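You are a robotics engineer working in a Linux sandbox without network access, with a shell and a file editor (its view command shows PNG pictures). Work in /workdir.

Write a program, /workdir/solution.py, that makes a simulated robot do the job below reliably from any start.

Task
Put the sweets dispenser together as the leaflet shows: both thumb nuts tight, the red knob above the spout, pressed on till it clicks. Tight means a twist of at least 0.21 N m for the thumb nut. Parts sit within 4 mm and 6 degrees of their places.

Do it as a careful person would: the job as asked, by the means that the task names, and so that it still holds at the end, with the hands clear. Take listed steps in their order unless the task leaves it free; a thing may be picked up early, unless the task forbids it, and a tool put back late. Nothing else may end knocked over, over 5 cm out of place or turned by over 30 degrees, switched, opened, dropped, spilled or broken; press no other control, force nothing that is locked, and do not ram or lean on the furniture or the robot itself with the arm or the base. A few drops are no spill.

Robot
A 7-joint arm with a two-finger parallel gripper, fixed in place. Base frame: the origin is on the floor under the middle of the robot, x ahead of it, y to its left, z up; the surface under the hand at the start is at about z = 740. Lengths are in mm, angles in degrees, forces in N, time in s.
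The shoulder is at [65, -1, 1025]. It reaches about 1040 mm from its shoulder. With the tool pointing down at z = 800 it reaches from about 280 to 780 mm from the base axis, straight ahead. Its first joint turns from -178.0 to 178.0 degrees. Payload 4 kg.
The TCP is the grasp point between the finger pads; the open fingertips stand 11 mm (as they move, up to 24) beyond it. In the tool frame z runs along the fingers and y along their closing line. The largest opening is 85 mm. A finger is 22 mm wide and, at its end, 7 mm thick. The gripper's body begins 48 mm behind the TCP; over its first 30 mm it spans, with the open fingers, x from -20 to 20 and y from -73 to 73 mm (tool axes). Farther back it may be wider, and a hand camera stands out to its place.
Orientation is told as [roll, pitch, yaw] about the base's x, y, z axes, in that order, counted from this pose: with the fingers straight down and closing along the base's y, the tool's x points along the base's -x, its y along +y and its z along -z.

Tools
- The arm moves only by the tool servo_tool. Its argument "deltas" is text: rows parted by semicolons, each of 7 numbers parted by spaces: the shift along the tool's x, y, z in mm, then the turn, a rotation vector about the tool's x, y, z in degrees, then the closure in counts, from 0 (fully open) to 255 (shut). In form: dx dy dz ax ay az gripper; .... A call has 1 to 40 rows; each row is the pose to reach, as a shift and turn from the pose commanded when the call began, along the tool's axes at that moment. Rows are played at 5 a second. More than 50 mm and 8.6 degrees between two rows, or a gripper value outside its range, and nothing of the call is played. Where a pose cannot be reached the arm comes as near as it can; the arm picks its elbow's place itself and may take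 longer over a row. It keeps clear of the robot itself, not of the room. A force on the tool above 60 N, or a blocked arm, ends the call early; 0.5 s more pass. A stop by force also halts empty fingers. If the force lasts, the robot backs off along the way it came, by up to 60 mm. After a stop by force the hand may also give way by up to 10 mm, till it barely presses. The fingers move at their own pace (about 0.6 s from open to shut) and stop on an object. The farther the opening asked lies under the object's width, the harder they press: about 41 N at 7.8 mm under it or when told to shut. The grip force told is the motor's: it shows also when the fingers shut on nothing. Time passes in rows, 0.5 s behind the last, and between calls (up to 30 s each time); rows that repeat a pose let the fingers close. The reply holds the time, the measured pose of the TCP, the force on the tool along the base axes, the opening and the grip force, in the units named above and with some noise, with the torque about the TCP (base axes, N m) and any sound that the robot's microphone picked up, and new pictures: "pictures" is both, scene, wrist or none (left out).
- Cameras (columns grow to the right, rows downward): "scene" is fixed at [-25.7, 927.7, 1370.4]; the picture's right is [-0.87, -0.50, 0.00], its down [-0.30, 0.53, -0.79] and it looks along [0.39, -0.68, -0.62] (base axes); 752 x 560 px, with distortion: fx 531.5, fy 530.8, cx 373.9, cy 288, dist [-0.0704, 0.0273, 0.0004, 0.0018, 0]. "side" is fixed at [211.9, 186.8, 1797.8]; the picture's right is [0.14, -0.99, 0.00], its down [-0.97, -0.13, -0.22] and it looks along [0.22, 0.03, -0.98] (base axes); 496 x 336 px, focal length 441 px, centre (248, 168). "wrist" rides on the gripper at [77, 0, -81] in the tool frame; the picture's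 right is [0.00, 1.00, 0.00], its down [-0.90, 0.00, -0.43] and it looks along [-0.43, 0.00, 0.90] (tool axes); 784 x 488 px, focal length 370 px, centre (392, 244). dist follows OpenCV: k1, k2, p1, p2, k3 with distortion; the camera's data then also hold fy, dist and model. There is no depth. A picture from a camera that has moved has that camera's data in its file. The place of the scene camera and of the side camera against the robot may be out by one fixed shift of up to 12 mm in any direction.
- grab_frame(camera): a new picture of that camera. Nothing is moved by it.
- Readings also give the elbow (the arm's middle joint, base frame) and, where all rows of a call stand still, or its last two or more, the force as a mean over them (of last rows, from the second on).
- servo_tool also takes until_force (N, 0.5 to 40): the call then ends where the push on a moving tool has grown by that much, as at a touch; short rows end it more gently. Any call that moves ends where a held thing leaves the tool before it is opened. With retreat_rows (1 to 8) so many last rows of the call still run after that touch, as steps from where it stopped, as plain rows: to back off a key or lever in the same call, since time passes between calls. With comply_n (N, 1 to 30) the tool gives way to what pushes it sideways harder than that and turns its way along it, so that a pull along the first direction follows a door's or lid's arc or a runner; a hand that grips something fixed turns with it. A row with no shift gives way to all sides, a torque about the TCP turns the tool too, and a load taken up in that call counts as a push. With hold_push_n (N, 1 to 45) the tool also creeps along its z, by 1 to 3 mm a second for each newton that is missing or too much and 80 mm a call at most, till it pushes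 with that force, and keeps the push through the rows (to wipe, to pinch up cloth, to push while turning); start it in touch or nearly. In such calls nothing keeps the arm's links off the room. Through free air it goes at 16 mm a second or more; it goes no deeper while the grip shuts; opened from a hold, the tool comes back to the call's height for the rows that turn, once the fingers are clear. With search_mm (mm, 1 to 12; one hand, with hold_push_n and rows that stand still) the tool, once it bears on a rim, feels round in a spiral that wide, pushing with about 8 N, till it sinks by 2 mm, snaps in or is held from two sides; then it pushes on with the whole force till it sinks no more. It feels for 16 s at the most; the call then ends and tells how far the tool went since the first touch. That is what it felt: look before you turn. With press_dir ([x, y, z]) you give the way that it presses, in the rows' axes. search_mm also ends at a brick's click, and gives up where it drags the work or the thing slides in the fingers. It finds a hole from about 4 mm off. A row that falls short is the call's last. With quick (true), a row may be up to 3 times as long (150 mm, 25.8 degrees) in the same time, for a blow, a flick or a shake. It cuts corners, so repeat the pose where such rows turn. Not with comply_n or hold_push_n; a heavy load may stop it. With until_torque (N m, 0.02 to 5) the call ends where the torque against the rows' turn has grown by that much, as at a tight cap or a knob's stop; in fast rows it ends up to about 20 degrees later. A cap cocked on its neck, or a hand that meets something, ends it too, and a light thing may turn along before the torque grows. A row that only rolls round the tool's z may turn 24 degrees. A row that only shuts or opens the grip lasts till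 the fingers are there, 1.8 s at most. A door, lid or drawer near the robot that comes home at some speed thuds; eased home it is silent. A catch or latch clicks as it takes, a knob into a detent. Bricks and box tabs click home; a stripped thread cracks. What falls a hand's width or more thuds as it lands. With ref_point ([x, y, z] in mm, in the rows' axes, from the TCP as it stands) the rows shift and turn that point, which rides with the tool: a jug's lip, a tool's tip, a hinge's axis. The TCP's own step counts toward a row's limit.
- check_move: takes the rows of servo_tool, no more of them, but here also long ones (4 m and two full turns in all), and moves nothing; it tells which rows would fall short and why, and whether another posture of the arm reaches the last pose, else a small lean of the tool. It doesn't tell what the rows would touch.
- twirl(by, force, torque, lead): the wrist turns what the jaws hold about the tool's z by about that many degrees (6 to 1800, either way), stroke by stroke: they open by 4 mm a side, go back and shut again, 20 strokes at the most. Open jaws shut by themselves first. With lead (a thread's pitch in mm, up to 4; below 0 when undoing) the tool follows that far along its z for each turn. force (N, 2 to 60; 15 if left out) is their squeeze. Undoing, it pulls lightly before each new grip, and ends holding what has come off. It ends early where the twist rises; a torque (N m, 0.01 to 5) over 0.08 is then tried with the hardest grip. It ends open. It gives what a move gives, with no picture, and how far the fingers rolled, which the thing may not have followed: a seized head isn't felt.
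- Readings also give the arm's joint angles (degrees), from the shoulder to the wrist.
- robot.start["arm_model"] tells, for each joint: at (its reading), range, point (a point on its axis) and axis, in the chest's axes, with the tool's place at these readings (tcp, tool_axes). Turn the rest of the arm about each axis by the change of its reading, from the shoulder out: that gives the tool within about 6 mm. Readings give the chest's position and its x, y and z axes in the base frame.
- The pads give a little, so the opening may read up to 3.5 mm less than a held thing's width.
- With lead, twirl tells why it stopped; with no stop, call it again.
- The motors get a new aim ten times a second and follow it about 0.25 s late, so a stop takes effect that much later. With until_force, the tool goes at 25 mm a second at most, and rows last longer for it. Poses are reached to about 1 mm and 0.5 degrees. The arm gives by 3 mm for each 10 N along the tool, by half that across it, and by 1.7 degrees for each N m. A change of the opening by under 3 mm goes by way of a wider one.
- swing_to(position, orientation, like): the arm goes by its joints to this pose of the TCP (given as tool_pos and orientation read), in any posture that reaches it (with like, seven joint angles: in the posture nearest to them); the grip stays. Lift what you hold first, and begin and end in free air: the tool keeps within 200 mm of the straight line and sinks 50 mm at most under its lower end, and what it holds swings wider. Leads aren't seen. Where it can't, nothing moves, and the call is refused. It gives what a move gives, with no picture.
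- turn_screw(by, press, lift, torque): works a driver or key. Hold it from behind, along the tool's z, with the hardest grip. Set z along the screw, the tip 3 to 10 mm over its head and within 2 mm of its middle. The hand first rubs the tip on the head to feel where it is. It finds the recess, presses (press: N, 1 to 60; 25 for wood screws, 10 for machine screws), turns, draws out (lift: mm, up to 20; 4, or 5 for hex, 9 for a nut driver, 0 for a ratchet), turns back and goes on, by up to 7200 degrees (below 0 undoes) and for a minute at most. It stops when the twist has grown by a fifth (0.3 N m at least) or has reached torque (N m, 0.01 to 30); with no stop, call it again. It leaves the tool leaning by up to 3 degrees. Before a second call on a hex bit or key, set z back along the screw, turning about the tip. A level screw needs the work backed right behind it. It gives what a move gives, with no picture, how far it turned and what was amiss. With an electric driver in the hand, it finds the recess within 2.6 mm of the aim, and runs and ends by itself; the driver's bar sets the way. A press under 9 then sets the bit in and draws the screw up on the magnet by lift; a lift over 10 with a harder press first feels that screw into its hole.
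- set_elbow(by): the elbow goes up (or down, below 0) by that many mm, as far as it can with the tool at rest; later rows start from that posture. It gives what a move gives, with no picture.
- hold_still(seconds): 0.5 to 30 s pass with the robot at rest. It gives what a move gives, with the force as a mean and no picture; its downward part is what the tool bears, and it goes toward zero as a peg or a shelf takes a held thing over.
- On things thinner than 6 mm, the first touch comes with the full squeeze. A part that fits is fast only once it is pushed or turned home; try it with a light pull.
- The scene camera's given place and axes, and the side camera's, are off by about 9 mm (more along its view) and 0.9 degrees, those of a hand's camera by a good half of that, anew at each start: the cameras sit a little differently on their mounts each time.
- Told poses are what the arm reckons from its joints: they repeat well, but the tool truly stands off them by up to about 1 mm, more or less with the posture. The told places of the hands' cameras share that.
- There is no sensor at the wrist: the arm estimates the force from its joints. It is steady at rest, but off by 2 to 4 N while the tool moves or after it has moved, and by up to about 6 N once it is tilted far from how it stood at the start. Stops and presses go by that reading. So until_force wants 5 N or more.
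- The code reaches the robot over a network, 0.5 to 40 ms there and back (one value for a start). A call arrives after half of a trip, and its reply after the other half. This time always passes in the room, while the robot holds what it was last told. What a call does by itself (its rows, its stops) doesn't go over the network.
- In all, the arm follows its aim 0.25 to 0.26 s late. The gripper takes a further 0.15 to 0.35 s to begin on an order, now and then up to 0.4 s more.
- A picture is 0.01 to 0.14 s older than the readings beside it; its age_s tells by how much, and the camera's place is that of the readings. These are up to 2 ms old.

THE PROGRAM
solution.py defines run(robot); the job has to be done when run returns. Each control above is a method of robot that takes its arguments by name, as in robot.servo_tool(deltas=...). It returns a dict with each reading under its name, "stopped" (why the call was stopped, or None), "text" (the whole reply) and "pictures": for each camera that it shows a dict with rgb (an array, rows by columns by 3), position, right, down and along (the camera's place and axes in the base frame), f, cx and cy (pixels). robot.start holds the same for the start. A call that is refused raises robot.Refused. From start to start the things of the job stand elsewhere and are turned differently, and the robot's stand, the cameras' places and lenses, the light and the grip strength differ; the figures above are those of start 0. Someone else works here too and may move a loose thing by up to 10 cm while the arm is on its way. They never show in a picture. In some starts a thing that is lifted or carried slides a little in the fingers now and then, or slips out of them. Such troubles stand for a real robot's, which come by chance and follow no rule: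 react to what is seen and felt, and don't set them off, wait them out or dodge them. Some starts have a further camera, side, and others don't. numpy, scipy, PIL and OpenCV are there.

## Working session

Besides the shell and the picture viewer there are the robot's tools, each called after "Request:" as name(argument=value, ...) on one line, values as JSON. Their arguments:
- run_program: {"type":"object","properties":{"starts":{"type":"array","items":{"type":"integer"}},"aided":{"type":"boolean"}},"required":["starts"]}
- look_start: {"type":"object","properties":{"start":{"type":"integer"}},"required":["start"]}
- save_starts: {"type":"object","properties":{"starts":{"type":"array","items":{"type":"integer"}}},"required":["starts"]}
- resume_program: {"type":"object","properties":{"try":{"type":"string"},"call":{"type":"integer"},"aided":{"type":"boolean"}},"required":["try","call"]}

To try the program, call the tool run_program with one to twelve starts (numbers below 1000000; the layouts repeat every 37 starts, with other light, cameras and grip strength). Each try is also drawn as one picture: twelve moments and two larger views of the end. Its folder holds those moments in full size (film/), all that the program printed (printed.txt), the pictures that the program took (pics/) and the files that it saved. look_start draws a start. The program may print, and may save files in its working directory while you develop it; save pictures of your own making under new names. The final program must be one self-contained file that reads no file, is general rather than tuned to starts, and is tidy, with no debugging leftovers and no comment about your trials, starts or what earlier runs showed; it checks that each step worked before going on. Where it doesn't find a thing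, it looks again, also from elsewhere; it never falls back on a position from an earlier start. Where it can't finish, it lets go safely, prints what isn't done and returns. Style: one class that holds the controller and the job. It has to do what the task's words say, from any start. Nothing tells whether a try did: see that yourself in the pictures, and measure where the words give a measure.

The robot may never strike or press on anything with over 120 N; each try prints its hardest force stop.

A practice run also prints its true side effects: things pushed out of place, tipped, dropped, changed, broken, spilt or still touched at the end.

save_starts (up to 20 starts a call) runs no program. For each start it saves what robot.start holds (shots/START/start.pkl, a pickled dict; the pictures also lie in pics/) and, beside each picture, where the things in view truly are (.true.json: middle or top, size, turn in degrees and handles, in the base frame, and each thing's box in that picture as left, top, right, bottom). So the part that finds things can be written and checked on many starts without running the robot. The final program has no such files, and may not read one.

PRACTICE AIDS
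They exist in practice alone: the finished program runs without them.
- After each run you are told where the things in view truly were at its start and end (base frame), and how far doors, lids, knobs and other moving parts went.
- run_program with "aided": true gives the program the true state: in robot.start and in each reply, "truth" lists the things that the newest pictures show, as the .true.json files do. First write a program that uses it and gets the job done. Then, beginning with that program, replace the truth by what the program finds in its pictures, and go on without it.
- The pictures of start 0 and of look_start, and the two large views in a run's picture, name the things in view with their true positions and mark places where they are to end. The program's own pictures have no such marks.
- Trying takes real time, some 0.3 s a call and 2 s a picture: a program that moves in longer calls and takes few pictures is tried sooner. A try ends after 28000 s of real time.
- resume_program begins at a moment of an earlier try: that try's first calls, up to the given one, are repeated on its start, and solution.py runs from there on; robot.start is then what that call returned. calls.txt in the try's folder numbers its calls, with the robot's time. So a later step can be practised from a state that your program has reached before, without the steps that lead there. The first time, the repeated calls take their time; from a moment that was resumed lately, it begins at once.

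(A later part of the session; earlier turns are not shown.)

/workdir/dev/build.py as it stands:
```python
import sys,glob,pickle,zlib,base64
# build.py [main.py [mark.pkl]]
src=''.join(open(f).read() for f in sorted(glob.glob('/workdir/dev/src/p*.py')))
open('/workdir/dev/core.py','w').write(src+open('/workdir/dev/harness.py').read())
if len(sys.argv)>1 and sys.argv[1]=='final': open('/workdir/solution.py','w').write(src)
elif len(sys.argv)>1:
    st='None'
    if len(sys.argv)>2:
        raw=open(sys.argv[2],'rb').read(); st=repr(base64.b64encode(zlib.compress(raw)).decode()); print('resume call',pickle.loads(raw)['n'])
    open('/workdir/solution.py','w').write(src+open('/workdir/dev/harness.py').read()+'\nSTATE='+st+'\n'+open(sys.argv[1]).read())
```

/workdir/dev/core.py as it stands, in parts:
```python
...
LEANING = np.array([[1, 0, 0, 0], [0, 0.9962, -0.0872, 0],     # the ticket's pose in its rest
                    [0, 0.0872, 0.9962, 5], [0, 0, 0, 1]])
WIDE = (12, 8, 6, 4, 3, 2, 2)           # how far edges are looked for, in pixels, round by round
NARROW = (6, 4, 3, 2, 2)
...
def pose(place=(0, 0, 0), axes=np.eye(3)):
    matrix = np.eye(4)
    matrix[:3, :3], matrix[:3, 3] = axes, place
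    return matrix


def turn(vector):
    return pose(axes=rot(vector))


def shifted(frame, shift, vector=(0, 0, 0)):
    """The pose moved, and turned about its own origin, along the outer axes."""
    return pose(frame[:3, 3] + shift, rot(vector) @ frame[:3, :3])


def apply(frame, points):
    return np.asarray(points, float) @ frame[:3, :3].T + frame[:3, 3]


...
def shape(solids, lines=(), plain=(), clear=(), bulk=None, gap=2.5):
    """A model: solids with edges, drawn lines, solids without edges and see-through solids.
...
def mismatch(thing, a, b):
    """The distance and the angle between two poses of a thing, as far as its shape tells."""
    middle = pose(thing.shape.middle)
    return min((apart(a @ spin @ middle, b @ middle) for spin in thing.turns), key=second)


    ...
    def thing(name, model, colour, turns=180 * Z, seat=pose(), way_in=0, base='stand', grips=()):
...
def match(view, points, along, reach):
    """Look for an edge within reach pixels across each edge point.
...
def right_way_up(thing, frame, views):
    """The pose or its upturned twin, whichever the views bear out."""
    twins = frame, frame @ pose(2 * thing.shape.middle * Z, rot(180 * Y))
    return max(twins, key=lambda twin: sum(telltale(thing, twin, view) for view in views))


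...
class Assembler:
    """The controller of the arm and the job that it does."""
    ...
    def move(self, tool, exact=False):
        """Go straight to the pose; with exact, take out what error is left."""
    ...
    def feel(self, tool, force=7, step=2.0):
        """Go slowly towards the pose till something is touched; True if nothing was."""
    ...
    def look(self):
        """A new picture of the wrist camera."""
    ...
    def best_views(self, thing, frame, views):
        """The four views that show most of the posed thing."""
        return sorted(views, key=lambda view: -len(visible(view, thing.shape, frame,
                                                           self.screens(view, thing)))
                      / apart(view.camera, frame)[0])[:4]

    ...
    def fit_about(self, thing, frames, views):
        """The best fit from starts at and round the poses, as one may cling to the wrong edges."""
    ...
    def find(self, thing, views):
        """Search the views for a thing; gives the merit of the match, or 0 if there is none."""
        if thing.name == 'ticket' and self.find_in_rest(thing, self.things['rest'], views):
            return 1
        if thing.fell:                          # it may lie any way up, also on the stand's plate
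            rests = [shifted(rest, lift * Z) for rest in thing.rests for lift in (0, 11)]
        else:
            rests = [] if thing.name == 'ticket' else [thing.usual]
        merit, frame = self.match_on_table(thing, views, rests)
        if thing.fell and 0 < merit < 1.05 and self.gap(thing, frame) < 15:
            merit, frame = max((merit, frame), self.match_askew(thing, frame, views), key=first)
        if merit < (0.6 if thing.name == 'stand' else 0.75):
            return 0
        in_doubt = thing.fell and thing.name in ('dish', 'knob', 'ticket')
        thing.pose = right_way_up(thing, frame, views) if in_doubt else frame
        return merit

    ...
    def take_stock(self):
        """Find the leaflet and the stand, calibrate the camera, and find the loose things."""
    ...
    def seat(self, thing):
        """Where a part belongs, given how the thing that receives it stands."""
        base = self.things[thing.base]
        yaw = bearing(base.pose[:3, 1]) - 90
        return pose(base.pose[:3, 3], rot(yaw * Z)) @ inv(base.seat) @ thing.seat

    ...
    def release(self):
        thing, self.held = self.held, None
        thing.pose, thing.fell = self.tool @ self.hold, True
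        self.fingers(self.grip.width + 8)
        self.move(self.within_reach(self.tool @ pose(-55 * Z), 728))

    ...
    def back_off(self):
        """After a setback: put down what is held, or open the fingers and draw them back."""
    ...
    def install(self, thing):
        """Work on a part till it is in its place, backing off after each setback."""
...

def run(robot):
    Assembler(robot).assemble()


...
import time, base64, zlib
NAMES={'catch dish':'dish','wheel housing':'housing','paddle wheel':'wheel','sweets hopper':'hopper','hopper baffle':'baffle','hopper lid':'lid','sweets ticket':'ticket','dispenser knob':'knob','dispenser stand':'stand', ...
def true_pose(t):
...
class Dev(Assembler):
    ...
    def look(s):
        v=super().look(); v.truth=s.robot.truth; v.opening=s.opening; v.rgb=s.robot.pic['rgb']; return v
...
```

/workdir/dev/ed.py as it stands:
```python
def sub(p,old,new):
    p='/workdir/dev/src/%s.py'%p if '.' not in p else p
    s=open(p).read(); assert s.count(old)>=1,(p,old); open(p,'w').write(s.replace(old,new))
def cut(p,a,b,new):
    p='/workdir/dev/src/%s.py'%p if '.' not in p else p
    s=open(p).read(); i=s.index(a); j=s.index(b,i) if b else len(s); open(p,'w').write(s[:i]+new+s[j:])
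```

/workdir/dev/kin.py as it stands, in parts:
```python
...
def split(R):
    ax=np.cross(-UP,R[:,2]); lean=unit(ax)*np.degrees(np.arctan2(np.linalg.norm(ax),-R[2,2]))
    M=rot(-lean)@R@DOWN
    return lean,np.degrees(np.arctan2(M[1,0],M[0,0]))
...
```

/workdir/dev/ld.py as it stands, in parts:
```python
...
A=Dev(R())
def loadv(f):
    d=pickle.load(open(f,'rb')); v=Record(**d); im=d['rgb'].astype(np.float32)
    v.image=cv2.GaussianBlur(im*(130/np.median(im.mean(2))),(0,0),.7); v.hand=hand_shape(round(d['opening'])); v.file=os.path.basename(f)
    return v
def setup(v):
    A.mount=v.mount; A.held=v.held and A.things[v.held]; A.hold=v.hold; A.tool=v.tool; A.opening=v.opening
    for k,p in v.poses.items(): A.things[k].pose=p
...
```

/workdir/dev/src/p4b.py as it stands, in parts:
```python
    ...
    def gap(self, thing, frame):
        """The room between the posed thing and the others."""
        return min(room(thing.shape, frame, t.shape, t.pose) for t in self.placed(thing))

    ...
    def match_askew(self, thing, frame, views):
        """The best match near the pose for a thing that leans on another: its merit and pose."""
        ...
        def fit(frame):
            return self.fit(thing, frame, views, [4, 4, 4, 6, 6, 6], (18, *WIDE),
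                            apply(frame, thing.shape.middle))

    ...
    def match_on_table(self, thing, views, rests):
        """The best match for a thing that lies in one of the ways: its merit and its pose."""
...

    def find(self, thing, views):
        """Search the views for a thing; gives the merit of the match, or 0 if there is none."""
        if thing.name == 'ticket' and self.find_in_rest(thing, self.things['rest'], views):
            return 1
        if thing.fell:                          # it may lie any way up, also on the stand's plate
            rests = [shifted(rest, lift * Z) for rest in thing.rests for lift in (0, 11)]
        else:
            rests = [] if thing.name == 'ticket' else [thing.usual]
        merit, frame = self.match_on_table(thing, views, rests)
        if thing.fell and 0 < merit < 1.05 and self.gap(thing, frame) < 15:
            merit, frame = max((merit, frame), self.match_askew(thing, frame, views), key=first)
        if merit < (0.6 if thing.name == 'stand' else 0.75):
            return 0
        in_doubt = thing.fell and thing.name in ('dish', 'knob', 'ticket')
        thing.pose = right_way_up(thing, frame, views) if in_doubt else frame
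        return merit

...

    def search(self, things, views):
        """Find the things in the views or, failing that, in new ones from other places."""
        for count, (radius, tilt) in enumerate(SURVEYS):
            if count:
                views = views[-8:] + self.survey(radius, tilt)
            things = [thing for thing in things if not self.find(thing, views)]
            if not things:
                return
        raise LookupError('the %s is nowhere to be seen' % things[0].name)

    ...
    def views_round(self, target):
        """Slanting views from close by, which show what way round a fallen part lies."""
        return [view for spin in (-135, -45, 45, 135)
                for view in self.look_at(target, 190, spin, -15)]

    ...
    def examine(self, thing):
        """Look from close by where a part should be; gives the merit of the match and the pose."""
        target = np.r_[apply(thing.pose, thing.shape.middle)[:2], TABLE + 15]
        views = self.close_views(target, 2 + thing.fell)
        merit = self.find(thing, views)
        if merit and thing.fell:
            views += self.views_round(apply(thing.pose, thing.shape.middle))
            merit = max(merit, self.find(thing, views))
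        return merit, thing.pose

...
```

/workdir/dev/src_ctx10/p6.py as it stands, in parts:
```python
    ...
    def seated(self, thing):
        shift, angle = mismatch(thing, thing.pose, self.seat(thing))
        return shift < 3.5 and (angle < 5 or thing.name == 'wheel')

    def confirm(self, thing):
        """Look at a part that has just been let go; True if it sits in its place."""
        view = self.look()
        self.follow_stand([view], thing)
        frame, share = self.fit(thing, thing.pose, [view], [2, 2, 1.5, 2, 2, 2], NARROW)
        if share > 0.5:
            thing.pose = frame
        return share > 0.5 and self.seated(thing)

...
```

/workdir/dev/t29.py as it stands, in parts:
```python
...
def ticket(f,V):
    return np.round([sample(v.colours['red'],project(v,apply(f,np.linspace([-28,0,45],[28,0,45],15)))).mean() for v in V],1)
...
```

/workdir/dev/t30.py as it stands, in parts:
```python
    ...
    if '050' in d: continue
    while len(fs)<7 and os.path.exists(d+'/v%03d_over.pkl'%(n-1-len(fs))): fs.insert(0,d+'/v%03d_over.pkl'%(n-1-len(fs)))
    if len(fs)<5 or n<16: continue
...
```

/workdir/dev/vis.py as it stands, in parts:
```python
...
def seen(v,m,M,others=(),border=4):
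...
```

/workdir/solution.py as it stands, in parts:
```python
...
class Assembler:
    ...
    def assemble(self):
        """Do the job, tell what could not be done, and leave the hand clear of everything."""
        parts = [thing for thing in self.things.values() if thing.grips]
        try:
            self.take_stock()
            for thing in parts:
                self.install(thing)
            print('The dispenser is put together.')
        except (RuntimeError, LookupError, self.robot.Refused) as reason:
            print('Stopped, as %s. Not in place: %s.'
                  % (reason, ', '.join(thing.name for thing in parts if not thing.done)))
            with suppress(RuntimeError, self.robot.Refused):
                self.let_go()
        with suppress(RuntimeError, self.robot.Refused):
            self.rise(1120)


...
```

```bash
cd /workdir/dev; grep -l "DROP ticket" ../runs/05*/log.txt | tr '\n' ' '; cat > t44.py <<'E'
from rp import *
import re
T=A.things; tk=T['ticket']
for log in sorted(glob.glob('../runs/05*/log.txt')):
    L=open(log).read()
    if 'DROP ticket' not in L: continue
    d=os.path.dirname(log); seen=set()
    for m in re.finditer(r'find ticket v\[([\d, ]+)\] (\S+)',L[L.index('DROP ticket'):]):
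        ns=tuple(map(int,m.group(1).split(',')))
        if ns in seen or len(seen)>=4: continue
        seen.add(ns)
        vs=[loadv(glob.glob(d+'/v%03d_over.pkl'%n)[0]) for n in ns]; setup(vs[-1]); A.held=None
        rest=T['rest']; tr=[t for v in vs for t in v.truth if t['name']=='sweets ticket']
        frames=[rest.pose@turn(y*Z)@LEANING for y in (0,180)]; near=A.best_views(tk,frames[0],vs)
        f,s=A.fit_about(tk,frames,near)
        print(d[8:],ns,m.group(2),'share %.2f'%s,(inv(rest.pose)@f)[:3,3].round(0),'true',tr and apply(inv(rest.pose),tr[-1]['centre']).round(0))
E
OMP_NUM_THREADS=1 python3 t44.py
```

```text
../runs/051_start12/log.txt ../runs/051_start20/log.txt ../runs/051_start5/log.txt ../runs/051_start6/log.txt 051_start12 (44,) 1.39 share 0.57 [ 4. -4. 21.] true [ -9. -47.   1.]
051_start12 (46, 47, 48) 1.31 share 0.32 [ 1.  1. 17.] true [ -9. -47.   1.]
051_start12 (52,) 1.39 share 0.56 [  5. -14.   5.] true [-196.  -26.    1.]
051_start12 (54, 55, 56) 1.40 share 0.82 [-0.  1.  5.] true [-196.  -26.    1.]
051_start20 (39, 40, 41) 1.40 share 0.44 [ 5. 16.  1.] true [-54.  81.   1.]
051_start20 (43, 44, 45) 1.33 share 0.31 [-1. -0. -8.] true [-54.  81.   1.]
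051_start20 (49, 50, 51) 1.39 share 0.56 [ 5. 13. -0.] true [-44.  71.   1.]
051_start20 (53, 54, 55) 1.25 share 0.26 [ 1. -6.  3.] true [-44.  71.   1.]
051_start5 (39, 40) 1.42 share 0.41 [5. 1. 4.] true [-106.  103.    1.]
051_start5 (42, 43, 44) 1.31 share 0.47 [ 4. -4.  3.] true [-106.  103.    1.]
051_start5 (48, 49, 50) 1.40 share 0.33 [ 4. 16.  3.] true [-94. 106.   1.]
051_start5 (52, 53, 54) 1.28 share 0.44 [ 7.  0. 20.] true [-94. 106.   1.]
051_start6 (39, 40, 41) 1.40 share 0.60 [ 4. 17.  1.] true [28. 46.  1.]
051_start6 (43, 44, 45) 1.30 share 0.57 [11. 17. -0.] true [28. 46.  1.]
051_start6 (49, 50, 51) 1.47 share 0.00 [0. 0. 5.] true [-682.  316.    1.]
051_start6 (53, 54, 55) 1.28 share 0.00 [0. 0. 5.] true [-682.  316.    1.]
```

```bash
cd /workdir/dev; python3 - <<'E'
from ed import *
cut('p4b','''    def find(self, thing, views):''','''    def search(self, things, views):''','''    def match_in_rest(self, ticket, views):
        """The best match for the ticket as it leans in its rest: its merit and its pose."""
        rest = self.things['rest'].pose
        frames = [rest @ turn(yaw * Z) @ LEANING for yaw in (0, 180)]
        near = self.best_views(ticket, frames[0], views)
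        if ticket.fell:
            frame, share = self.fit_about(ticket, frames, near)
            return share + 0.1, frame
        frame, share = max((self.fit(ticket, frame, near, [2, 0.7, 0.3, 2, 0, 1], WIDE,
                                     axes=rest[:3, :3]) for frame in frames), key=second)
        return share + 0.35, frame

    def find_rest(self, ticket, views):
        """Search the views for the rest with the ticket in it; True if it is found."""
        rest = self.things['rest']
        known, ticket.pose, rest.pose = (ticket.pose, rest.pose), None, None
        merit, frame = self.match_on_table(self.things['rest with ticket'], views, [rest.usual])
        ticket.pose, rest.pose = known[0], frame if merit > 0.75 else known[1]
        return merit > 0.75

    def find(self, thing, views):
        """Search the views for a thing; gives the merit of the match, or 0 if there is none."""
        if thing.fell:                          # it may lie any way up, also on the stand's plate
            rests = [shifted(rest, lift * Z) for rest in thing.rests for lift in (0, 11)]
        else:
            rests = [] if thing.name == 'ticket' else [thing.usual]
        merit, frame = self.match_on_table(thing, views, rests)
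        if thing.name == 'ticket' and (thing.fell or self.find_rest(thing, views)):
            merit, frame = max((merit, frame), self.match_in_rest(thing, views), key=first)
        if thing.fell and 0.3 < merit < 1.05 and self.gap(thing, frame) < 15:
            merit, frame = max((merit, frame), self.match_askew(thing, frame, views), key=first)
        if merit < (0.6 if thing.name == 'stand' else 0.75):
            return 0
        in_doubt = thing.fell and thing.name in ('dish', 'knob', 'ticket')
        thing.pose = right_way_up(thing, frame, views) if in_doubt else frame
        return merit

''')
sub('p4b','''        if merit and thing.fell:
            views += self.views_round''','''        if merit and (thing.fell or thing.name == 'housing'):   # its slots hardly show from above
            views += self.views_round''')
sub('p4b','Slanting views from close by, which show what way round a fallen part lies.','Slanting views from close by, which show what way round a part lies.')
sub('p6','''        if share > 0.5:
            thing.pose = frame
        return share > 0.5 and self.seated(thing)''','''        if share > 0.6:
            thing.pose = frame
        return share > 0.6 and self.seated(thing)''')
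E
grep -n "def confirm" -A12 src/p6.py; grep -n "def locate" -B12 -A22 src/p4b.py
```

```text
84:    def confirm(self, thing):
85-        """Look at a part that has just been let go; True if it sits in its place."""
86-        view = self.look()
87-        self.follow_stand([view], thing)
88-        frame, share = self.fit(thing, thing.pose, [view], [2, 2, 1.5, 2, 2, 2], NARROW)
89-        if share > 0.6:
90-            thing.pose = frame
91-        return share > 0.6 and self.seated(thing)
92-
93-    def turn_over(self, thing):
94-        """Put a part that cannot be taken straight to its seat down in a better way."""
95-        spot = self.free_spot(thing)
96-        handy = self.handy_places(thing, spot)
197-        return share > 0.55
198-
199-    def examine(self, thing):
200-        """Look from close by where a part should be; gives the merit of the match and the pose."""
201-        target = np.r_[apply(thing.pose, thing.shape.middle)[:2], TABLE + 15]
202-        views = self.close_views(target, 2 + thing.fell)
203-        merit = self.find(thing, views)
204-        if merit and (thing.fell or thing.name == 'housing'):   # its slots hardly show from above
205-            views += self.views_round(apply(thing.pose, thing.shape.middle))
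206-            merit = max(merit, self.find(thing, views))
207-        return merit, thing.pose
208-
209:    def locate(self, thing):
210-        """Find a part afresh; if it has gone or is in doubt, search the whole table for it."""
211-        near_seat = norm((thing.pose - self.seat(thing))[:2, 3]) < 50
212-        if thing.fell and near_seat and self.find_at_seat(thing):
213-            return
214-        best = self.examine(thing)
215-        for radius, tilt in SURVEYS if best[0] < 0.75 + 0.2 * thing.fell else ():
216-            views = self.survey(radius, tilt)
217-            if thing.name in [other.name for other in self.loose() if self.find(other, views)]:
218-                best = max(best, self.examine(thing), key=first)
219-            if best[0]:
220-                break
221-            thing.fell = True                   # it may have toppled
222-        if not best[0]:
223-            raise LookupError('the %s is nowhere to be seen' % thing.name)
224-        thing.pose = best[1]
```

```bash
cd /workdir/dev; python3 - <<'E'
from ed import *
sub('p4b','return share + 0.1, frame','return (share + 0.2) * (share > 0.7), frame')
sub('p4b','return share + 0.35, frame','return float(share > 0.4), frame')
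sub('p4b','0.3 < merit < 1.05','0 < merit < 1.05')
sub('p6','''        """Look at a part that has just been let go; True if it sits in its place."""
''','''        """Look at a part that has just been let go; True if it plainly sits in its place.

        The ticket shows only its edge from here, which does not tell.
        """
''')
sub('p6',"return share > 0.6 and self.seated(thing)","return share > 0.6 and self.seated(thing) and thing.name != 'ticket'")
s=open('m11.py').read()
s=s[:s.index('def run(robot)')]+'''class Wrong(Job):
    """Practice only: sets chosen parts in wrongly once, and always takes the second look."""
    def insert(s,thing,spin):
        if thing.name not in s.todo or thing.name in('housing','wheel'): return super().insert(thing,spin)
        off=s.todo.pop(thing.name); print('  WRONG',thing.name)
        at=lambda b: s.seat(thing)@off@pose(b*Z)@spin@inv(s.hold)
        s.move(at(thing.way_in+10)); s.feel(at(-3),5,1.5); s.release(); thing.pose=s.seat(thing)@spin
    def plan_fitting(s,thing):
        if thing.name in s.todo and thing.name in('housing','wheel'):
            real=thing.seat; thing.seat=real@s.todo.pop(thing.name); print('  WRONG',thing.name)
            p=super().plan_fitting(thing); thing.seat=real; s.wrong=True; return p
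        return super().plan_fitting(thing)
    wrong=False
    def confirm(s,thing):
        if s.wrong: thing.pose=min((s.seat(thing)@t for t in thing.turns),key=lambda f:-Assembler.fit(s,thing,f,[s.look()] if 0 else s.v,[2,2,1.5,2,2,2],NARROW)[1]) if setattr(s,'v',[s.look()]) is None else 0; s.wrong=False
        print('  confirm says',super().confirm(thing)); return False
    def find_at_seat(s,thing):
        r=super().find_at_seat(thing); T=[t for t in s.robot.truth or [] if NAMES[t['name']] in thing.name]
        print('  at seat',thing.name,r,'share %.2f'%s.sh,np.round(mismatch(thing,thing.pose,s.seat(thing)),1),'seen',apply(thing.pose,thing.shape.middle).round(1),[(t['centre'],t['yaw'],t['tilt']) for t in T],'v',s.shots); return r
    def fit_about(s,*a):
        f,s.sh=super().fit_about(*a); return f,s.sh
    def attempt(s,thing):
        s.count[thing.name]=s.count.get(thing.name,0)+1
        if s.count[thing.name]>9: raise LookupError('gave up')
        return super().attempt(thing)
    def assemble(s):
        s.count={}; s.take_stock(); rnd=np.random.default_rng(int(abs(s.things['dish'].pose[0,3])*10)); sg=lambda: rnd.choice([-1,1])
        s.todo=dict(housing=turn(90*Z),wheel=turn(180*Z),dish=pose(sg()*7*X),baffle=pose([sg()*6,0,0]),lid=pose([0,sg()*6,0]),ticket=pose(sg()*7*X))
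        s.todo={k:v for k,v in s.todo.items() if rnd.random()<P.get(k,0)}
        for name in 'dish housing wheel hopper baffle lid ticket'.split():
            try: s.install(s.things[name])
            except (RuntimeError,LookupError) as e:
                print('Stopped',e); s.count['FAIL']=name; s.back_off()
                if name in('housing','hopper','lid'): return
P=dict(housing=.7,wheel=.4,dish=.5,baffle=.4,lid=.5,ticket=1)
def run(robot):
    a=Wrong(robot,STATE)
    out=sys.stdout; sys.stdout=open('log.txt','w',buffering=1)
    try: a.assemble()
    finally:
        sys.stdout.close(); sys.stdout=out; print('mast %.0f'%a.near,a.count)
'''
open('m16.py','w').write(s)
E
python3 build.py m16.py; python3 -m py_compile ../solution.py; sed -n '/^class Proxy/,/^class Dev/p' core.py | head -30
```

```text
class Proxy:
    def __init__(s,r): s.r=r; s.n=0; s.start=r.start; s.Refused=r.Refused; s.truth=r.start.get('truth'); s.pic=None
    def __getattr__(s,k):
        f=getattr(s.r,k)
        def g(**a):
            s.n+=1
            try: r=f(**a)
            except s.Refused as e: print('   [%d %s REFUSED %s]'%(s.n,k,str(e)[:200])); raise
            if r.get('pictures'): s.truth=r.get('truth'); s.pic=r['pictures'].get('wrist')
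            if r.get('stopped') and 'as much as was asked' not in r['stopped'] and 'torque asked' not in r['stopped']: print('   [%d %s stopped: %s]'%(s.n,k,r['stopped'][:200]))
            if 'out of reach' in r['text']: print('   [%d out of reach]'%s.n)
            if 'would fall short' in r: print('   [%d check: %s]'%(s.n,r['would fall short'][:160]))
            if k=='swing_to': print('   [%d swing]'%s.n,*([np.round(a['like']),np.subtract(r['joint angles'],a['like']).round(0)] if np.abs(np.subtract(r['joint angles'],a['like'])).max()>4 else []))
            for key in r:
                if 'sound' in key or 'heard' in key: print('   [%d %s: %s]'%(s.n,key,r[key]))
            return r
        return g
class Dev(Assembler):
```

Request:
run_program(starts=[1012,1011,3,16], aided=true)

```text
start 1012: the program ran to its end; ended at 810 s after 546 calls; force stops 0; side effects: none; picture: runs/062_start1012/film.png
truly, at the start (base frame, mm): catch dish middle [617.0, 104.0, 751.0], turned 104.0 degrees; wheel housing middle [405.0, 629.0, 766.0], turned -1.0 degrees; paddle wheel middle [179.0, 488.0, 759.0], turned -15.0 degrees; sweets hopper middle [594.0, 529.0, 797.0], turned -52.0 degrees; hopper baffle middle [675.0, 197.0, 770.0], turned -69.0 degrees; hopper lid middle [738.0, 349.0, 754.0], turned 3.0 degrees; sweets ticket middle [759.0, 82.0, 770.0], turned -82.0 degrees; thumb nut middle [533.0, 183.0, 747.0], turned -94.0 degrees; thumb nut middle [679.0, 37.0, 747.0], turned -37.0 degrees; dispenser knob middle [397.0, 270.0, 752.0], turned -11.0 degrees; ticket rest middle [761.0, 82.0, 748.0], turned -82.0 degrees
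truly, at the end (base frame, mm): catch dish middle [461.0, 349.0, 761.0], turned 136.0 degrees; wheel housing middle [531.0, 417.0, 836.0], turned -45.0 degrees; paddle wheel middle [524.0, 411.0, 840.0], turned -45.0 degrees; sweets hopper middle [530.0, 417.0, 921.0], turned -45.0 degrees; hopper baffle middle [531.0, 417.0, 938.0], turned -45.0 degrees; hopper lid middle [531.0, 417.0, 984.0], turned -46.0 degrees; sweets ticket middle [531.0, 416.0, 1007.0], turned -46.0 degrees; thumb nut middle [533.0, 183.0, 747.0], turned -94.0 degrees; thumb nut middle [679.0, 37.0, 747.0], turned -37.0 degrees; dispenser knob middle [397.0, 270.0, 752.0], turned -11.0 degrees; dispenser stand middle [499.0, 387.0, 808.0], turned -45.0 degrees; leaflet middle [752.0, 604.0, 873.0], turned -45.0 degrees
mast 184 {'dish': 2, 'housing': 3, 'wheel': 2, 'hopper': 2, 'baffle': 2, 'lid': 2, 'ticket': 3}

start 1011: the program ran to its end; ended at 946 s after 586 calls; force stops 0; side effects: none; picture: runs/062_start1011/film.png
truly, at the start (base frame, mm): catch dish middle [379.0, 166.0, 751.0], turned -46.0 degrees; wheel housing middle [492.0, 467.0, 766.0], turned -82.0 degrees; paddle wheel middle [232.0, 380.0, 759.0], turned -29.0 degrees; sweets hopper middle [336.0, 617.0, 797.0], turned 74.0 degrees; hopper baffle middle [771.0, 166.0, 770.0], turned 81.0 degrees; hopper lid middle [618.0, 145.0, 754.0], turned 120.0 degrees; sweets ticket middle [747.0, 8.0, 770.0], turned -76.0 degrees; thumb nut middle [254.0, 249.0, 747.0], turned -169.0 degrees; thumb nut middle [554.0, 51.0, 747.0], turned 128.0 degrees; dispenser knob middle [630.0, 290.0, 752.0], turned 7.0 degrees; dispenser stand middle [429.0, 316.0, 808.0], turned -45.0 degrees
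truly, at the end (base frame, mm): catch dish middle [390.0, 278.0, 761.0], turned 136.0 degrees; wheel housing middle [459.0, 347.0, 836.0], turned -45.0 degrees; paddle wheel middle [452.0, 341.0, 840.0], turned -45.0 degrees; sweets hopper middle [460.0, 347.0, 921.0], turned -45.0 degrees; hopper baffle middle [458.0, 349.0, 887.0], turned 135.0 degrees; hopper lid middle [460.0, 347.0, 984.0], turned 134.0 degrees; sweets ticket middle [460.0, 346.0, 1008.0], turned 135.0 degrees; thumb nut middle [254.0, 249.0, 747.0], turned -169.0 degrees; thumb nut middle [554.0, 51.0, 747.0], turned 128.0 degrees; dispenser knob middle [630.0, 290.0, 752.0], turned 7.0 degrees; dispenser stand middle [429.0, 316.0, 808.0], turned -45.0 degrees; leaflet middle [703.0, 489.0, 873.0], turned -44.0 degrees
mast 142 {'dish': 3, 'housing': 2, 'wheel': 2, 'hopper': 2, 'baffle': 2, 'FAIL': 'baffle', 'lid': 2, 'ticket': 3}

start 3: the program ran to its end; ended at 767 s after 504 calls; force stops 0; side effects: none; picture: runs/062_start3/film.png
truly, at the start (base frame, mm): catch dish middle [342.0, 319.0, 751.0], turned 31.0 degrees; wheel housing middle [271.0, 385.0, 766.0], turned 35.0 degrees; paddle wheel middle [276.0, 666.0, 759.0], turned -57.0 degrees; sweets hopper middle [242.0, 820.0, 797.0], turned 42.0 degrees; hopper baffle middle [507.0, 308.0, 770.0], turned -48.0 degrees; hopper lid middle [626.0, 411.0, 754.0], turned -31.0 degrees; sweets ticket middle [625.0, 157.0, 770.0], turned -29.0 degrees; thumb nut middle [218.0, 463.0, 747.0], turned 54.0 degrees; thumb nut middle [687.0, 306.0, 747.0], turned 49.0 degrees; dispenser knob middle [788.0, 126.0, 752.0], turned 121.0 degrees; ticket rest middle [626.0, 159.0, 748.0], turned -29.0 degrees
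truly, at the end (base frame, mm): catch dish middle [356.0, 454.0, 761.0], turned -45.0 degrees; wheel housing middle [424.0, 524.0, 836.0], turned -45.0 degrees; paddle wheel middle [418.0, 517.0, 840.0], turned -45.0 degrees; sweets hopper middle [424.0, 523.0, 921.0], turned 135.0 degrees; hopper baffle middle [424.0, 523.0, 938.0], turned -45.0 degrees; hopper lid middle [424.0, 524.0, 984.0], turned 135.0 degrees; sweets ticket middle [423.0, 523.0, 1007.0], turned 134.0 degrees; thumb nut middle [218.0, 463.0, 747.0], turned 54.0 degrees; thumb nut middle [687.0, 306.0, 747.0], turned 49.0 degrees; dispenser knob middle [788.0, 126.0, 752.0], turned 121.0 degrees; dispenser stand middle [393.0, 493.0, 808.0], turned -45.0 degrees; leaflet middle [641.0, 709.0, 873.0], turned -44.0 degrees
mast 121 {'dish': 2, 'housing': 2, 'wheel': 2, 'hopper': 2, 'baffle': 2, 'lid': 2, 'ticket': 3}

start 16: the program crashed; ended at 1446 s after 656 calls; force stops 0; side effects: none; picture: runs/062_start16/film.png
truly, at the start (base frame, mm): catch dish middle [365.0, 312.0, 751.0], turned -148.0 degrees; wheel housing middle [500.0, 547.0, 766.0], turned -96.0 degrees; paddle wheel middle [387.0, 574.0, 759.0], turned -71.0 degrees; sweets hopper middle [611.0, 619.0, 797.0], turned 95.0 degrees; hopper baffle middle [790.0, -29.0, 770.0], turned 77.0 degrees; hopper lid middle [561.0, 199.0, 754.0], turned -176.0 degrees; sweets ticket middle [441.0, 71.0, 770.0], turned -109.0 degrees; thumb nut middle [389.0, 428.0, 747.0], turned 42.0 degrees; thumb nut middle [435.0, 164.0, 747.0], turned 68.0 degrees; dispenser knob middle [436.0, -37.0, 752.0], turned -65.0 degrees; ticket rest middle [443.0, 70.0, 748.0], turned -109.0 degrees
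truly, at the end (base frame, mm): catch dish middle [472.0, 371.0, 761.0], turned -90.0 degrees; wheel housing middle [570.0, 371.0, 836.0], turned -90.0 degrees; paddle wheel middle [561.0, 371.0, 840.0], turned -90.0 degrees; sweets hopper middle [570.0, 369.0, 921.0], turned 90.0 degrees; hopper baffle middle [571.0, 372.0, 887.0], turned 94.0 degrees; hopper lid middle [561.0, 199.0, 754.0], turned -176.0 degrees; sweets ticket middle [441.0, 71.0, 770.0], turned -109.0 degrees; thumb nut middle [389.0, 428.0, 747.0], turned 42.0 degrees; thumb nut middle [435.0, 164.0, 747.0], turned 68.0 degrees; dispenser knob middle [436.0, -37.0, 752.0], turned -65.0 degrees; dispenser stand middle [527.0, 370.0, 808.0], turned -90.0 degrees; ticket rest middle [443.0, 70.0, 748.0], turned -109.0 degrees; leaflet middle [839.0, 480.0, 873.0], turned -77.0 degrees
mast 127 {'dish': 3, 'housing': 3, 'wheel': 2, 'hopper': 2, 'baffle': 8}
Traceback (most recent call last):
  File "solution.py", line 1915, in run
    try: a.assemble()
         ~~~~~~~~~~^^
  File "solution.py", line 1907, in assemble
    try: s.install(s.things[name])
         ~~~~~~~~~^^^^^^^^^^^^^^^^
  File "solution.py", line 1690, in install
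    thing.done, upset = self.attempt(thing), False
                        ~~~~~~~~~~~~^^^^^^^
  File "solution.py", line 1901, in attempt
    return super().attempt(thing)
           ~~~~~~~~~~~~~~~^^^^^^^
  File "solution.py", line 1874, in attempt
    s.mark(thing.name+str(s.robot.n)); return super().attempt(thing)
                                              ~~~~~~~~~~~~~~~^^^^^^^
  File "solution.py", line 1648, in attempt
    self.locate(thing)
    ~~~~~~~~~~~^^^^^^^
  File "solution.py", line 1256, in locate
    best = self.examine(thing)
  File "solution.py", line 1245, in examine
    merit = self.find(thing, views)
  File "solution.py", line 1182, in find
    merit, frame = self.match_on_table(thing, views, rests)
                   ~~~~~~~~~~~~~~~~~~~^^^^^^^^^^^^^^^^^^^^^
  File "solution.py", line 1847, in match_on_table
    m,f=super().match_on_table(thing,views,rests); e=''
        ~~~~~~~~~~~~~~~~~~~~~~^^^^^^^^^^^^^^^^^^^
  File "solution.py", line 1145, in match_on_table
    chart = self.chart(thing, views, outline_height(model, rest), cell)
  File "solution.py", line 1093, in chart
    covered, coloured = np.moveaxis(sums[..., :2] / np.maximum(sums[..., 2:], 1), 2, 0)
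                                    ~~~~^^^^^^^^^
TypeError: 'int' object is not subscriptable
```

```bash
cd /workdir/runs; for s in 1012 1011 3 16; do echo "--- $s"; grep -E "WRONG|confirm says|at seat|Setback|Stopped|DROP" 062_start$s/log.txt | cut -c1-190; done
```

```text
--- 1012
  confirm says True
  at seat dish True share 0.92 [0.8 0.7] seen [462.6 349.7 760.5] [([461.0, 349.0, 761.0], 136.0, 0)] v 28
  WRONG housing
  confirm says False
  at seat housing True share 0.78 [ 0.5 89.9] seen [531.8 418.9 836.3] [([531.0, 418.0, 836.0], -135.0, 0)] v 48
  confirm says True
  at seat housing True share 0.75 [0.3 0.1] seen [532.1 418.5 836. ] [([531.0, 417.0, 836.0], -45.0, 0)] v 62
  confirm says True
  at seat wheel True share 0.86 [0.7 4.2] seen [526.1 412.8 839.5] [([524.0, 411.0, 840.0], -45.0, 90)] v 81
  confirm says True
  at seat hopper True share 0.90 [1.1 0.3] seen [531.6 418.1 920.5] [([530.0, 417.0, 921.0], -45.0, 0)] v 97
  confirm says True
  at seat baffle True share 0.84 [0.9 0.4] seen [532.7 418.3 938.2] [([531.0, 417.0, 938.0], -45.0, 0)] v 116
  confirm says True
  at seat lid True share 0.88 [0.6 0.3] seen [531.5 417.8 984.4] [([530.0, 417.0, 984.0], -45.0, 0)] v 135
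  WRONG ticket
  confirm says False
  at seat ticket True share 0.88 [ 8.2 15.6] seen [ 528.7  417.1 1015.1] [([528.0, 416.0, 1015.0], -44.0, 15)] v 151
  confirm says False
  at seat ticket True share 0.86 [0.8 0.2] seen [ 531.8  417.3 1007.2] [([531.0, 416.0, 1007.0], -46.0, 0)] v 168
--- 1011
  WRONG dish
  confirm says False
  at seat dish True share 0.89 [7.7 3.9] seen [384.7 283.7 762.9] [([386.0, 283.0, 764.0], 136.0, 4)] v 26
  confirm says True
  at seat dish True share 0.89 [0.4 0.6] seen [389.  278.6 760. ] [([390.0, 278.0, 761.0], 136.0, 0)] v 40
  confirm says True
  at seat housing True share 0.85 [0.7 0.2] seen [459.2 347.8 836.2] [([460.0, 347.0, 836.0], -45.0, 0)] v 60
  confirm says False
  at seat wheel True share 0.84 [0.8 3.7] seen [452.6 342.1 838.6] [([453.0, 340.0, 840.0], -45.0, 90)] v 79
  confirm says True
  at seat hopper True share 0.90 [0.5 0.2] seen [458.6 348.8 919.8] [([460.0, 348.0, 921.0], -45.0, 0)] v 95
  WRONG baffle
  confirm says False
  at seat baffle False share 0.28 [0.4 0.1] seen [458.6 348.8 937.4] [([458.0, 349.0, 887.0], 134.0, 83)] v 111
Stopped the baffle is nowhere to be seen
  confirm says True
  at seat lid True share 0.90 [0.3 0.2] seen [459.2 348.3 983.4] [([460.0, 347.0, 984.0], 135.0, 0)] v 148
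  WRONG ticket
  confirm says False
  at seat ticket True share 0.85 [ 8.5 15.4] seen [ 456.5  351.4 1013.7] [([458.0, 350.0, 1015.0], -45.0, 15)] v 164
  confirm says False
  at seat ticket True share 0.80 [1.8 2. ] seen [ 457.2  347.3 1006.3] [([460.0, 346.0, 1008.0], 135.0, 2)] v 181
--- 3
  confirm says True
  at seat dish True share 0.87 [1.2 0.3] seen [356.6 455.3 760.1] [([356.0, 454.0, 761.0], -45.0, 0)] v 35
  confirm says True
  at seat housing True share 0.79 [0.5 0.2] seen [424.9 524.9 835.8] [([424.0, 524.0, 836.0], -45.0, 0)] v 55
  confirm says True
  at seat wheel True share 0.87 [0.7 3.8] seen [419.2 519.2 839.1] [([418.0, 517.0, 840.0], -45.0, 90)] v 74
  confirm says True
  at seat hopper True share 0.91 [0.9 0.2] seen [425.  524.3 920. ] [([424.0, 523.0, 921.0], 135.0, 0)] v 89
  confirm says True
  at seat baffle True share 0.86 [0.3 0.2] seen [425.  524.3 937.3] [([424.0, 523.0, 938.0], -45.0, 0)] v 108
  confirm says True
  at seat lid True share 0.90 [0.3 0.3] seen [425.1 524.1 983.7] [([425.0, 523.0, 984.0], 135.0, 0)] v 127
  WRONG ticket
  confirm says False
  at seat ticket True share 0.86 [ 9.  15.1] seen [ 428.4  521.5 1014.7] [([428.0, 520.0, 1015.0], 135.0, 15)] v 143
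  confirm says False
  at seat ticket True share 0.85 [1.3 2.2] seen [ 423.8  524.3 1006.2] [([423.0, 523.0, 1007.0], 134.0, 3)] v 160
--- 16
  WRONG dish
  confirm says False
  at seat dish True share 0.85 [7.  3.5] seen [471.3 377.  763.1] [([472.0, 376.0, 764.0], -90.0, 4)] v 25
  confirm says True
  at seat dish True share 0.90 [0.6 0.6] seen [471.7 371.4 760.2] [([472.0, 371.0, 761.0], -90.0, 0)] v 39
  WRONG housing
Setback: the housing is not where it was.
  confirm says True
  at seat housing True share 0.84 [0.4 0.1] seen [570.  370.9 836.2] [([570.0, 370.0, 836.0], -90.0, 0)] v 64
  confirm says True
  at seat wheel True share 0.81 [0.8 3.7] seen [561.9 371.6 839.7] [([561.0, 371.0, 840.0], -90.0, 90)] v 83
  confirm says True
  at seat hopper True share 0.91 [0.7 0.3] seen [569.3 371.  920.4] [([570.0, 370.0, 921.0], 90.0, 0)] v 98
  WRONG baffle
  confirm says False
  at seat baffle False share 0.34 [1.2 0.1] seen [569.3 371.  937.9] [([571.0, 372.0, 887.0], 94.0, 83)] v 114
Setback: the baffle is not where it was.
Setback: the baffle cannot be got at where it lies.
Setback: the baffle is not where it was.
Setback: the baffle is not where it was.
Setback: the baffle is not where it was.
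Setback: the baffle cannot be got at where it lies.
```

```bash
cd /workdir/dev
python3 - <<'E'
import glob,re
n=0
for f in sorted(glob.glob('/workdir/runs/0[456]*/log.txt')):
    done=set()
    for l in open(f):
        m=re.match(r'The (.*) is in place',l)
        if m: done.add(m.group(1))
        if 'DROP' in l or 'slipped' in l: n+=('slipped' in l)
        m=re.match(r'  TRUTH moved (\w+)',l)
        if m and m.group(1) in done: print(f[14:],l.strip())
print(n,'slips/drops')
E
grep -n "DROP knob" -A40 ../runs/059_start5/log.txt | grep -v swing | cut -c1-160 | head -40
```

```text
232 slips/drops
127:  DROP knob 14 29 [531. 187. 883.]
128-   [307 heard: thud, thud]
129-Setback: the knob slipped out of the fingers.
130-  at t 429.1 call 308 tool [531. 187. 883.] open 0.0
131-== mark knob310 call 310 t 431.8 cpu 74
137-  TRUTH moved knob [279.0, 282.0, 12.0] 91.0 0 285
138-  find knob v[78, 79, 80] 0.00 
139-  find lid v[81, 82, 83] 1.35 at [570. 185. 754.] up [0. 0. 1.] yaw -192 err [-2.  1. -0.] tyaw -12.0 tilt 0
140-  find baffle v[81, 82, 83] 1.36 at [668. 335. 770.] up [ 0. -0.  1.] yaw 58 err [-1.  1. -0.] tyaw 58.0 tilt 0
141-  find knob v[81, 82, 83] 0.00 
142-  find left nut v[81, 82, 83] 1.21 at [183. 451. 747.] up [-0. -0.  1.] yaw 10 err [-1.  1.  0.] tyaw -6.0 tilt 0
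143-  find right nut v[81, 82, 83] 1.34 at [713. 270. 747.] up [-0. -0.  1.] yaw 0 err [-1.  1.  0.] tyaw 32.0 tilt 0
144-  find rest with ticket v[81, 82, 83] 1.23 at [701.  55. 748.] up [-0. -0.  1.] yaw -49 err [  0.   2. -22.] tyaw -48.0 tilt 5
145-  find lid v[84, 85, 86] 1.36 at [570. 185. 754.] up [ 0. -0.  1.] yaw -192 err [-2.  1. -0.] tyaw -12.0 tilt 0
146-  find baffle v[84, 85, 86] 1.36 at [668. 336. 770.] up [ 0. -0.  1.] yaw 58 err [-1.  2. -0.] tyaw 58.0 tilt 0
147-  find knob v[84, 85, 86] 0.00 
148-  find left nut v[84, 85, 86] 1.31 at [183. 451. 747.] up [0. 0. 1.] yaw -0 err [-1.  1.  0.] tyaw -6.0 tilt 0
149-  find right nut v[84, 85, 86] 1.32 at [713. 270. 747.] up [-0. -0.  1.] yaw 10 err [-1.  1.  0.] tyaw 32.0 tilt 0
150-  find rest with ticket v[84, 85, 86] 1.27 at [701.  55. 748.] up [-0. -0.  1.] yaw -49 err [  0.   2. -22.] tyaw -48.0 tilt 5
151-  find lid v[87, 88, 89] 1.24 at [571. 185. 754.] up [0. 0. 1.] yaw -192 err [-1.  1. -0.] tyaw -12.0 tilt 0
152-  find baffle v[87, 88, 89] 1.34 at [668. 336. 770.] up [ 0. -0.  1.] yaw 58 err [-1.  2. -0.] tyaw 58.0 tilt 0
153-  find knob v[87, 88, 89] 0.00 
154-  find left nut v[87, 88, 89] 1.33 at [183. 451. 747.] up [0. 0. 1.] yaw 11 err [-1.  1.  0.] tyaw -6.0 tilt 0
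155-  find right nut v[87, 88, 89] 1.27 at [714. 271. 747.] up [0. 0. 1.] yaw 9 err [-0.  2.  0.] tyaw 32.0 tilt 0
156-  find rest with ticket v[87, 88, 89] 1.14 at [702.  55. 748.] up [-0. -0.  1.] yaw -50 err [-0.  1. -0.] tyaw -48.0 tilt 0
157-  find lid v[90, 91, 92] 1.34 at [570. 185. 754.] up [0. 0. 1.] yaw -192 err [-2.  1. -0.] tyaw -12.0 tilt 0
158-  find baffle v[90, 91, 92] 1.35 at [668. 336. 770.] up [0. 0. 1.] yaw 58 err [-1.  2. -0.] tyaw 58.0 tilt 0
159-  find knob v[90, 91, 92] 0.00 
160-  find left nut v[90, 91, 92] 1.38 at [183. 451. 747.] up [0. 0. 1.] yaw -0 err [-1.  1.  0.] tyaw -6.0 tilt 0
161-  find right nut v[90, 91, 92] 1.28 at [713. 270. 747.] up [0. 0. 1.] yaw 11 err [-1.  1.  0.] tyaw 32.0 tilt 0
162-  find rest with ticket v[90, 91, 92] 1.22 at [701.  55. 748.] up [-0. -0.  1.] yaw -49 err [  0.   2. -22.] tyaw -48.0 tilt 5
163-Stopped the knob is nowhere to be seen
164-  at t 495.1 call 364 tool [ 619.  178. 1174.] open 40.8
165-== mark baffle364 call 364 t 495.1 cpu 91
166-  find baffle v[93, 94] 1.38 at [668. 335. 770.] up [ 0. -0.  1.] yaw 58 err [-1.  1. -0.] tyaw 58.0 tilt 0
167-  plan baffle 3 (grip 0 w13, 0, 0) cpu 0
```

```bash
cd /workdir/dev; python3 - <<'E'
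from ed import *
sub('p4b','''        """Search the views for a thing; gives the merit of the match, or 0 if there is none."""
''','''        """Search the views for a thing; gives the merit of the match, or 0 if there is none."""
        if not views:
            return 0
''')
sub('p6','except (RuntimeError, LookupError, self.robot.Refused) as reason:','except Exception as reason:             # whatever it is, the hand has to let go safely')
E
python3 build.py final; python3 -m py_compile ../solution.py; awk 'length>100' ../solution.py; python3 -m pyflakes ../solution.py 2>&1 | head; sed -n '/def fit_about/,/def match_on_table/p;/def match_in_rest/,/def search/p;/def views_round/,/def locate/p' ../solution.py; grep -n find_in_rest ../solution.py
```

```text
python3.13: No module named pyflakes
    def fit_about(self, thing, frames, views):
        """The best fit from starts at and round the poses, as one may cling to the wrong edges."""
        def fit(frame):
            return self.fit(thing, frame, views, [4, 4, 4, 6, 6, 6], (18, *WIDE),
                            apply(frame, thing.shape.middle))

        best, middle = max(map(fit, frames), key=second), pose(thing.shape.middle)
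        nudges = [nudge(sign * size * axis) for nudge, size in ((pose, 12), (turn, 15), (pose, 6))
                  for axis in (X, Y, Z) for sign in (1, -1)]
        for nudge in nudges:
            frame, share = fit(best[0] @ middle @ nudge @ inv(middle))
            if share > best[1] + 0.03:
                best = frame, share
        return best

    def match_on_table(self, thing, views, rests):
    def match_in_rest(self, ticket, views):
        """The best match for the ticket as it leans in its rest: its merit and its pose."""
        rest = self.things['rest'].pose
        frames = [rest @ turn(yaw * Z) @ LEANING for yaw in (0, 180)]
        near = self.best_views(ticket, frames[0], views)
        if ticket.fell:
            frame, share = self.fit_about(ticket, frames, near)
            return (share + 0.2) * (share > 0.7), frame
        frame, share = max((self.fit(ticket, frame, near, [2, 0.7, 0.3, 2, 0, 1], WIDE,
                                     axes=rest[:3, :3]) for frame in frames), key=second)
        return float(share > 0.4), frame

    def find_rest(self, ticket, views):
        """Search the views for the rest with the ticket in it; True if it is found."""
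        rest = self.things['rest']
        known, ticket.pose, rest.pose = (ticket.pose, rest.pose), None, None
        merit, frame = self.match_on_table(self.things['rest with ticket'], views, [rest.usual])
        ticket.pose, rest.pose = known[0], frame if merit > 0.75 else known[1]
        return merit > 0.75

    def find(self, thing, views):
        """Search the views for a thing; gives the merit of the match, or 0 if there is none."""
        if not views:
            return 0
        if thing.fell:                          # it may lie any way up, also on the stand's plate
            rests = [shifted(rest, lift * Z) for rest in thing.rests for lift in (0, 11)]
        else:
            rests = [] if thing.name == 'ticket' else [thing.usual]
        merit, frame = self.match_on_table(thing, views, rests)
        if thing.name == 'ticket' and (thing.fell or self.find_rest(thing, views)):
            merit, frame = max((merit, frame), self.match_in_rest(thing, views), key=first)
        if thing.fell and 0 < merit < 1.05 and self.gap(thing, frame) < 15:
            merit, frame = max((merit, frame), self.match_askew(thing, frame, views), key=first)
        if merit < (0.6 if thing.name == 'stand' else 0.75):
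            return 0
        in_doubt = thing.fell and thing.name in ('dish', 'knob', 'ticket')
        thing.pose = right_way_up(thing, frame, views) if in_doubt else frame
        return merit

    def search(self, things, views):
    def views_round(self, target):
        """Slanting views from close by, which show what way round a part lies."""
        return [view for spin in (-135, -45, 45, 135)
                for view in self.look_at(target, 190, spin, -15)]

    def find_at_seat(self, thing):
        """Look whether a part is at or near its seat: straight, askew or the wrong way round."""
        seat = self.seat(thing)
        target = apply(seat, thing.shape.middle)
        views = self.close_views(target, 1) + self.views_round(target)
        if views:
            self.follow_stand(views, thing)
        starts = [thing.pose] + [seat @ turn(yaw * Z) for yaw in (0, 90, 180)]
        frame, share = self.fit_about(thing, starts, views)
        if share > 0.55:
            thing.pose = frame
        return share > 0.55

    def examine(self, thing):
        """Look from close by where a part should be; gives the merit of the match and the pose."""
        target = np.r_[apply(thing.pose, thing.shape.middle)[:2], TABLE + 15]
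        views = self.close_views(target, 2 + thing.fell)
        merit = self.find(thing, views)
        if merit and (thing.fell or thing.name == 'housing'):   # its slots hardly show from above
            views += self.views_round(apply(thing.pose, thing.shape.middle))
            merit = max(merit, self.find(thing, views))
        return merit, thing.pose

    def locate(self, thing):
```

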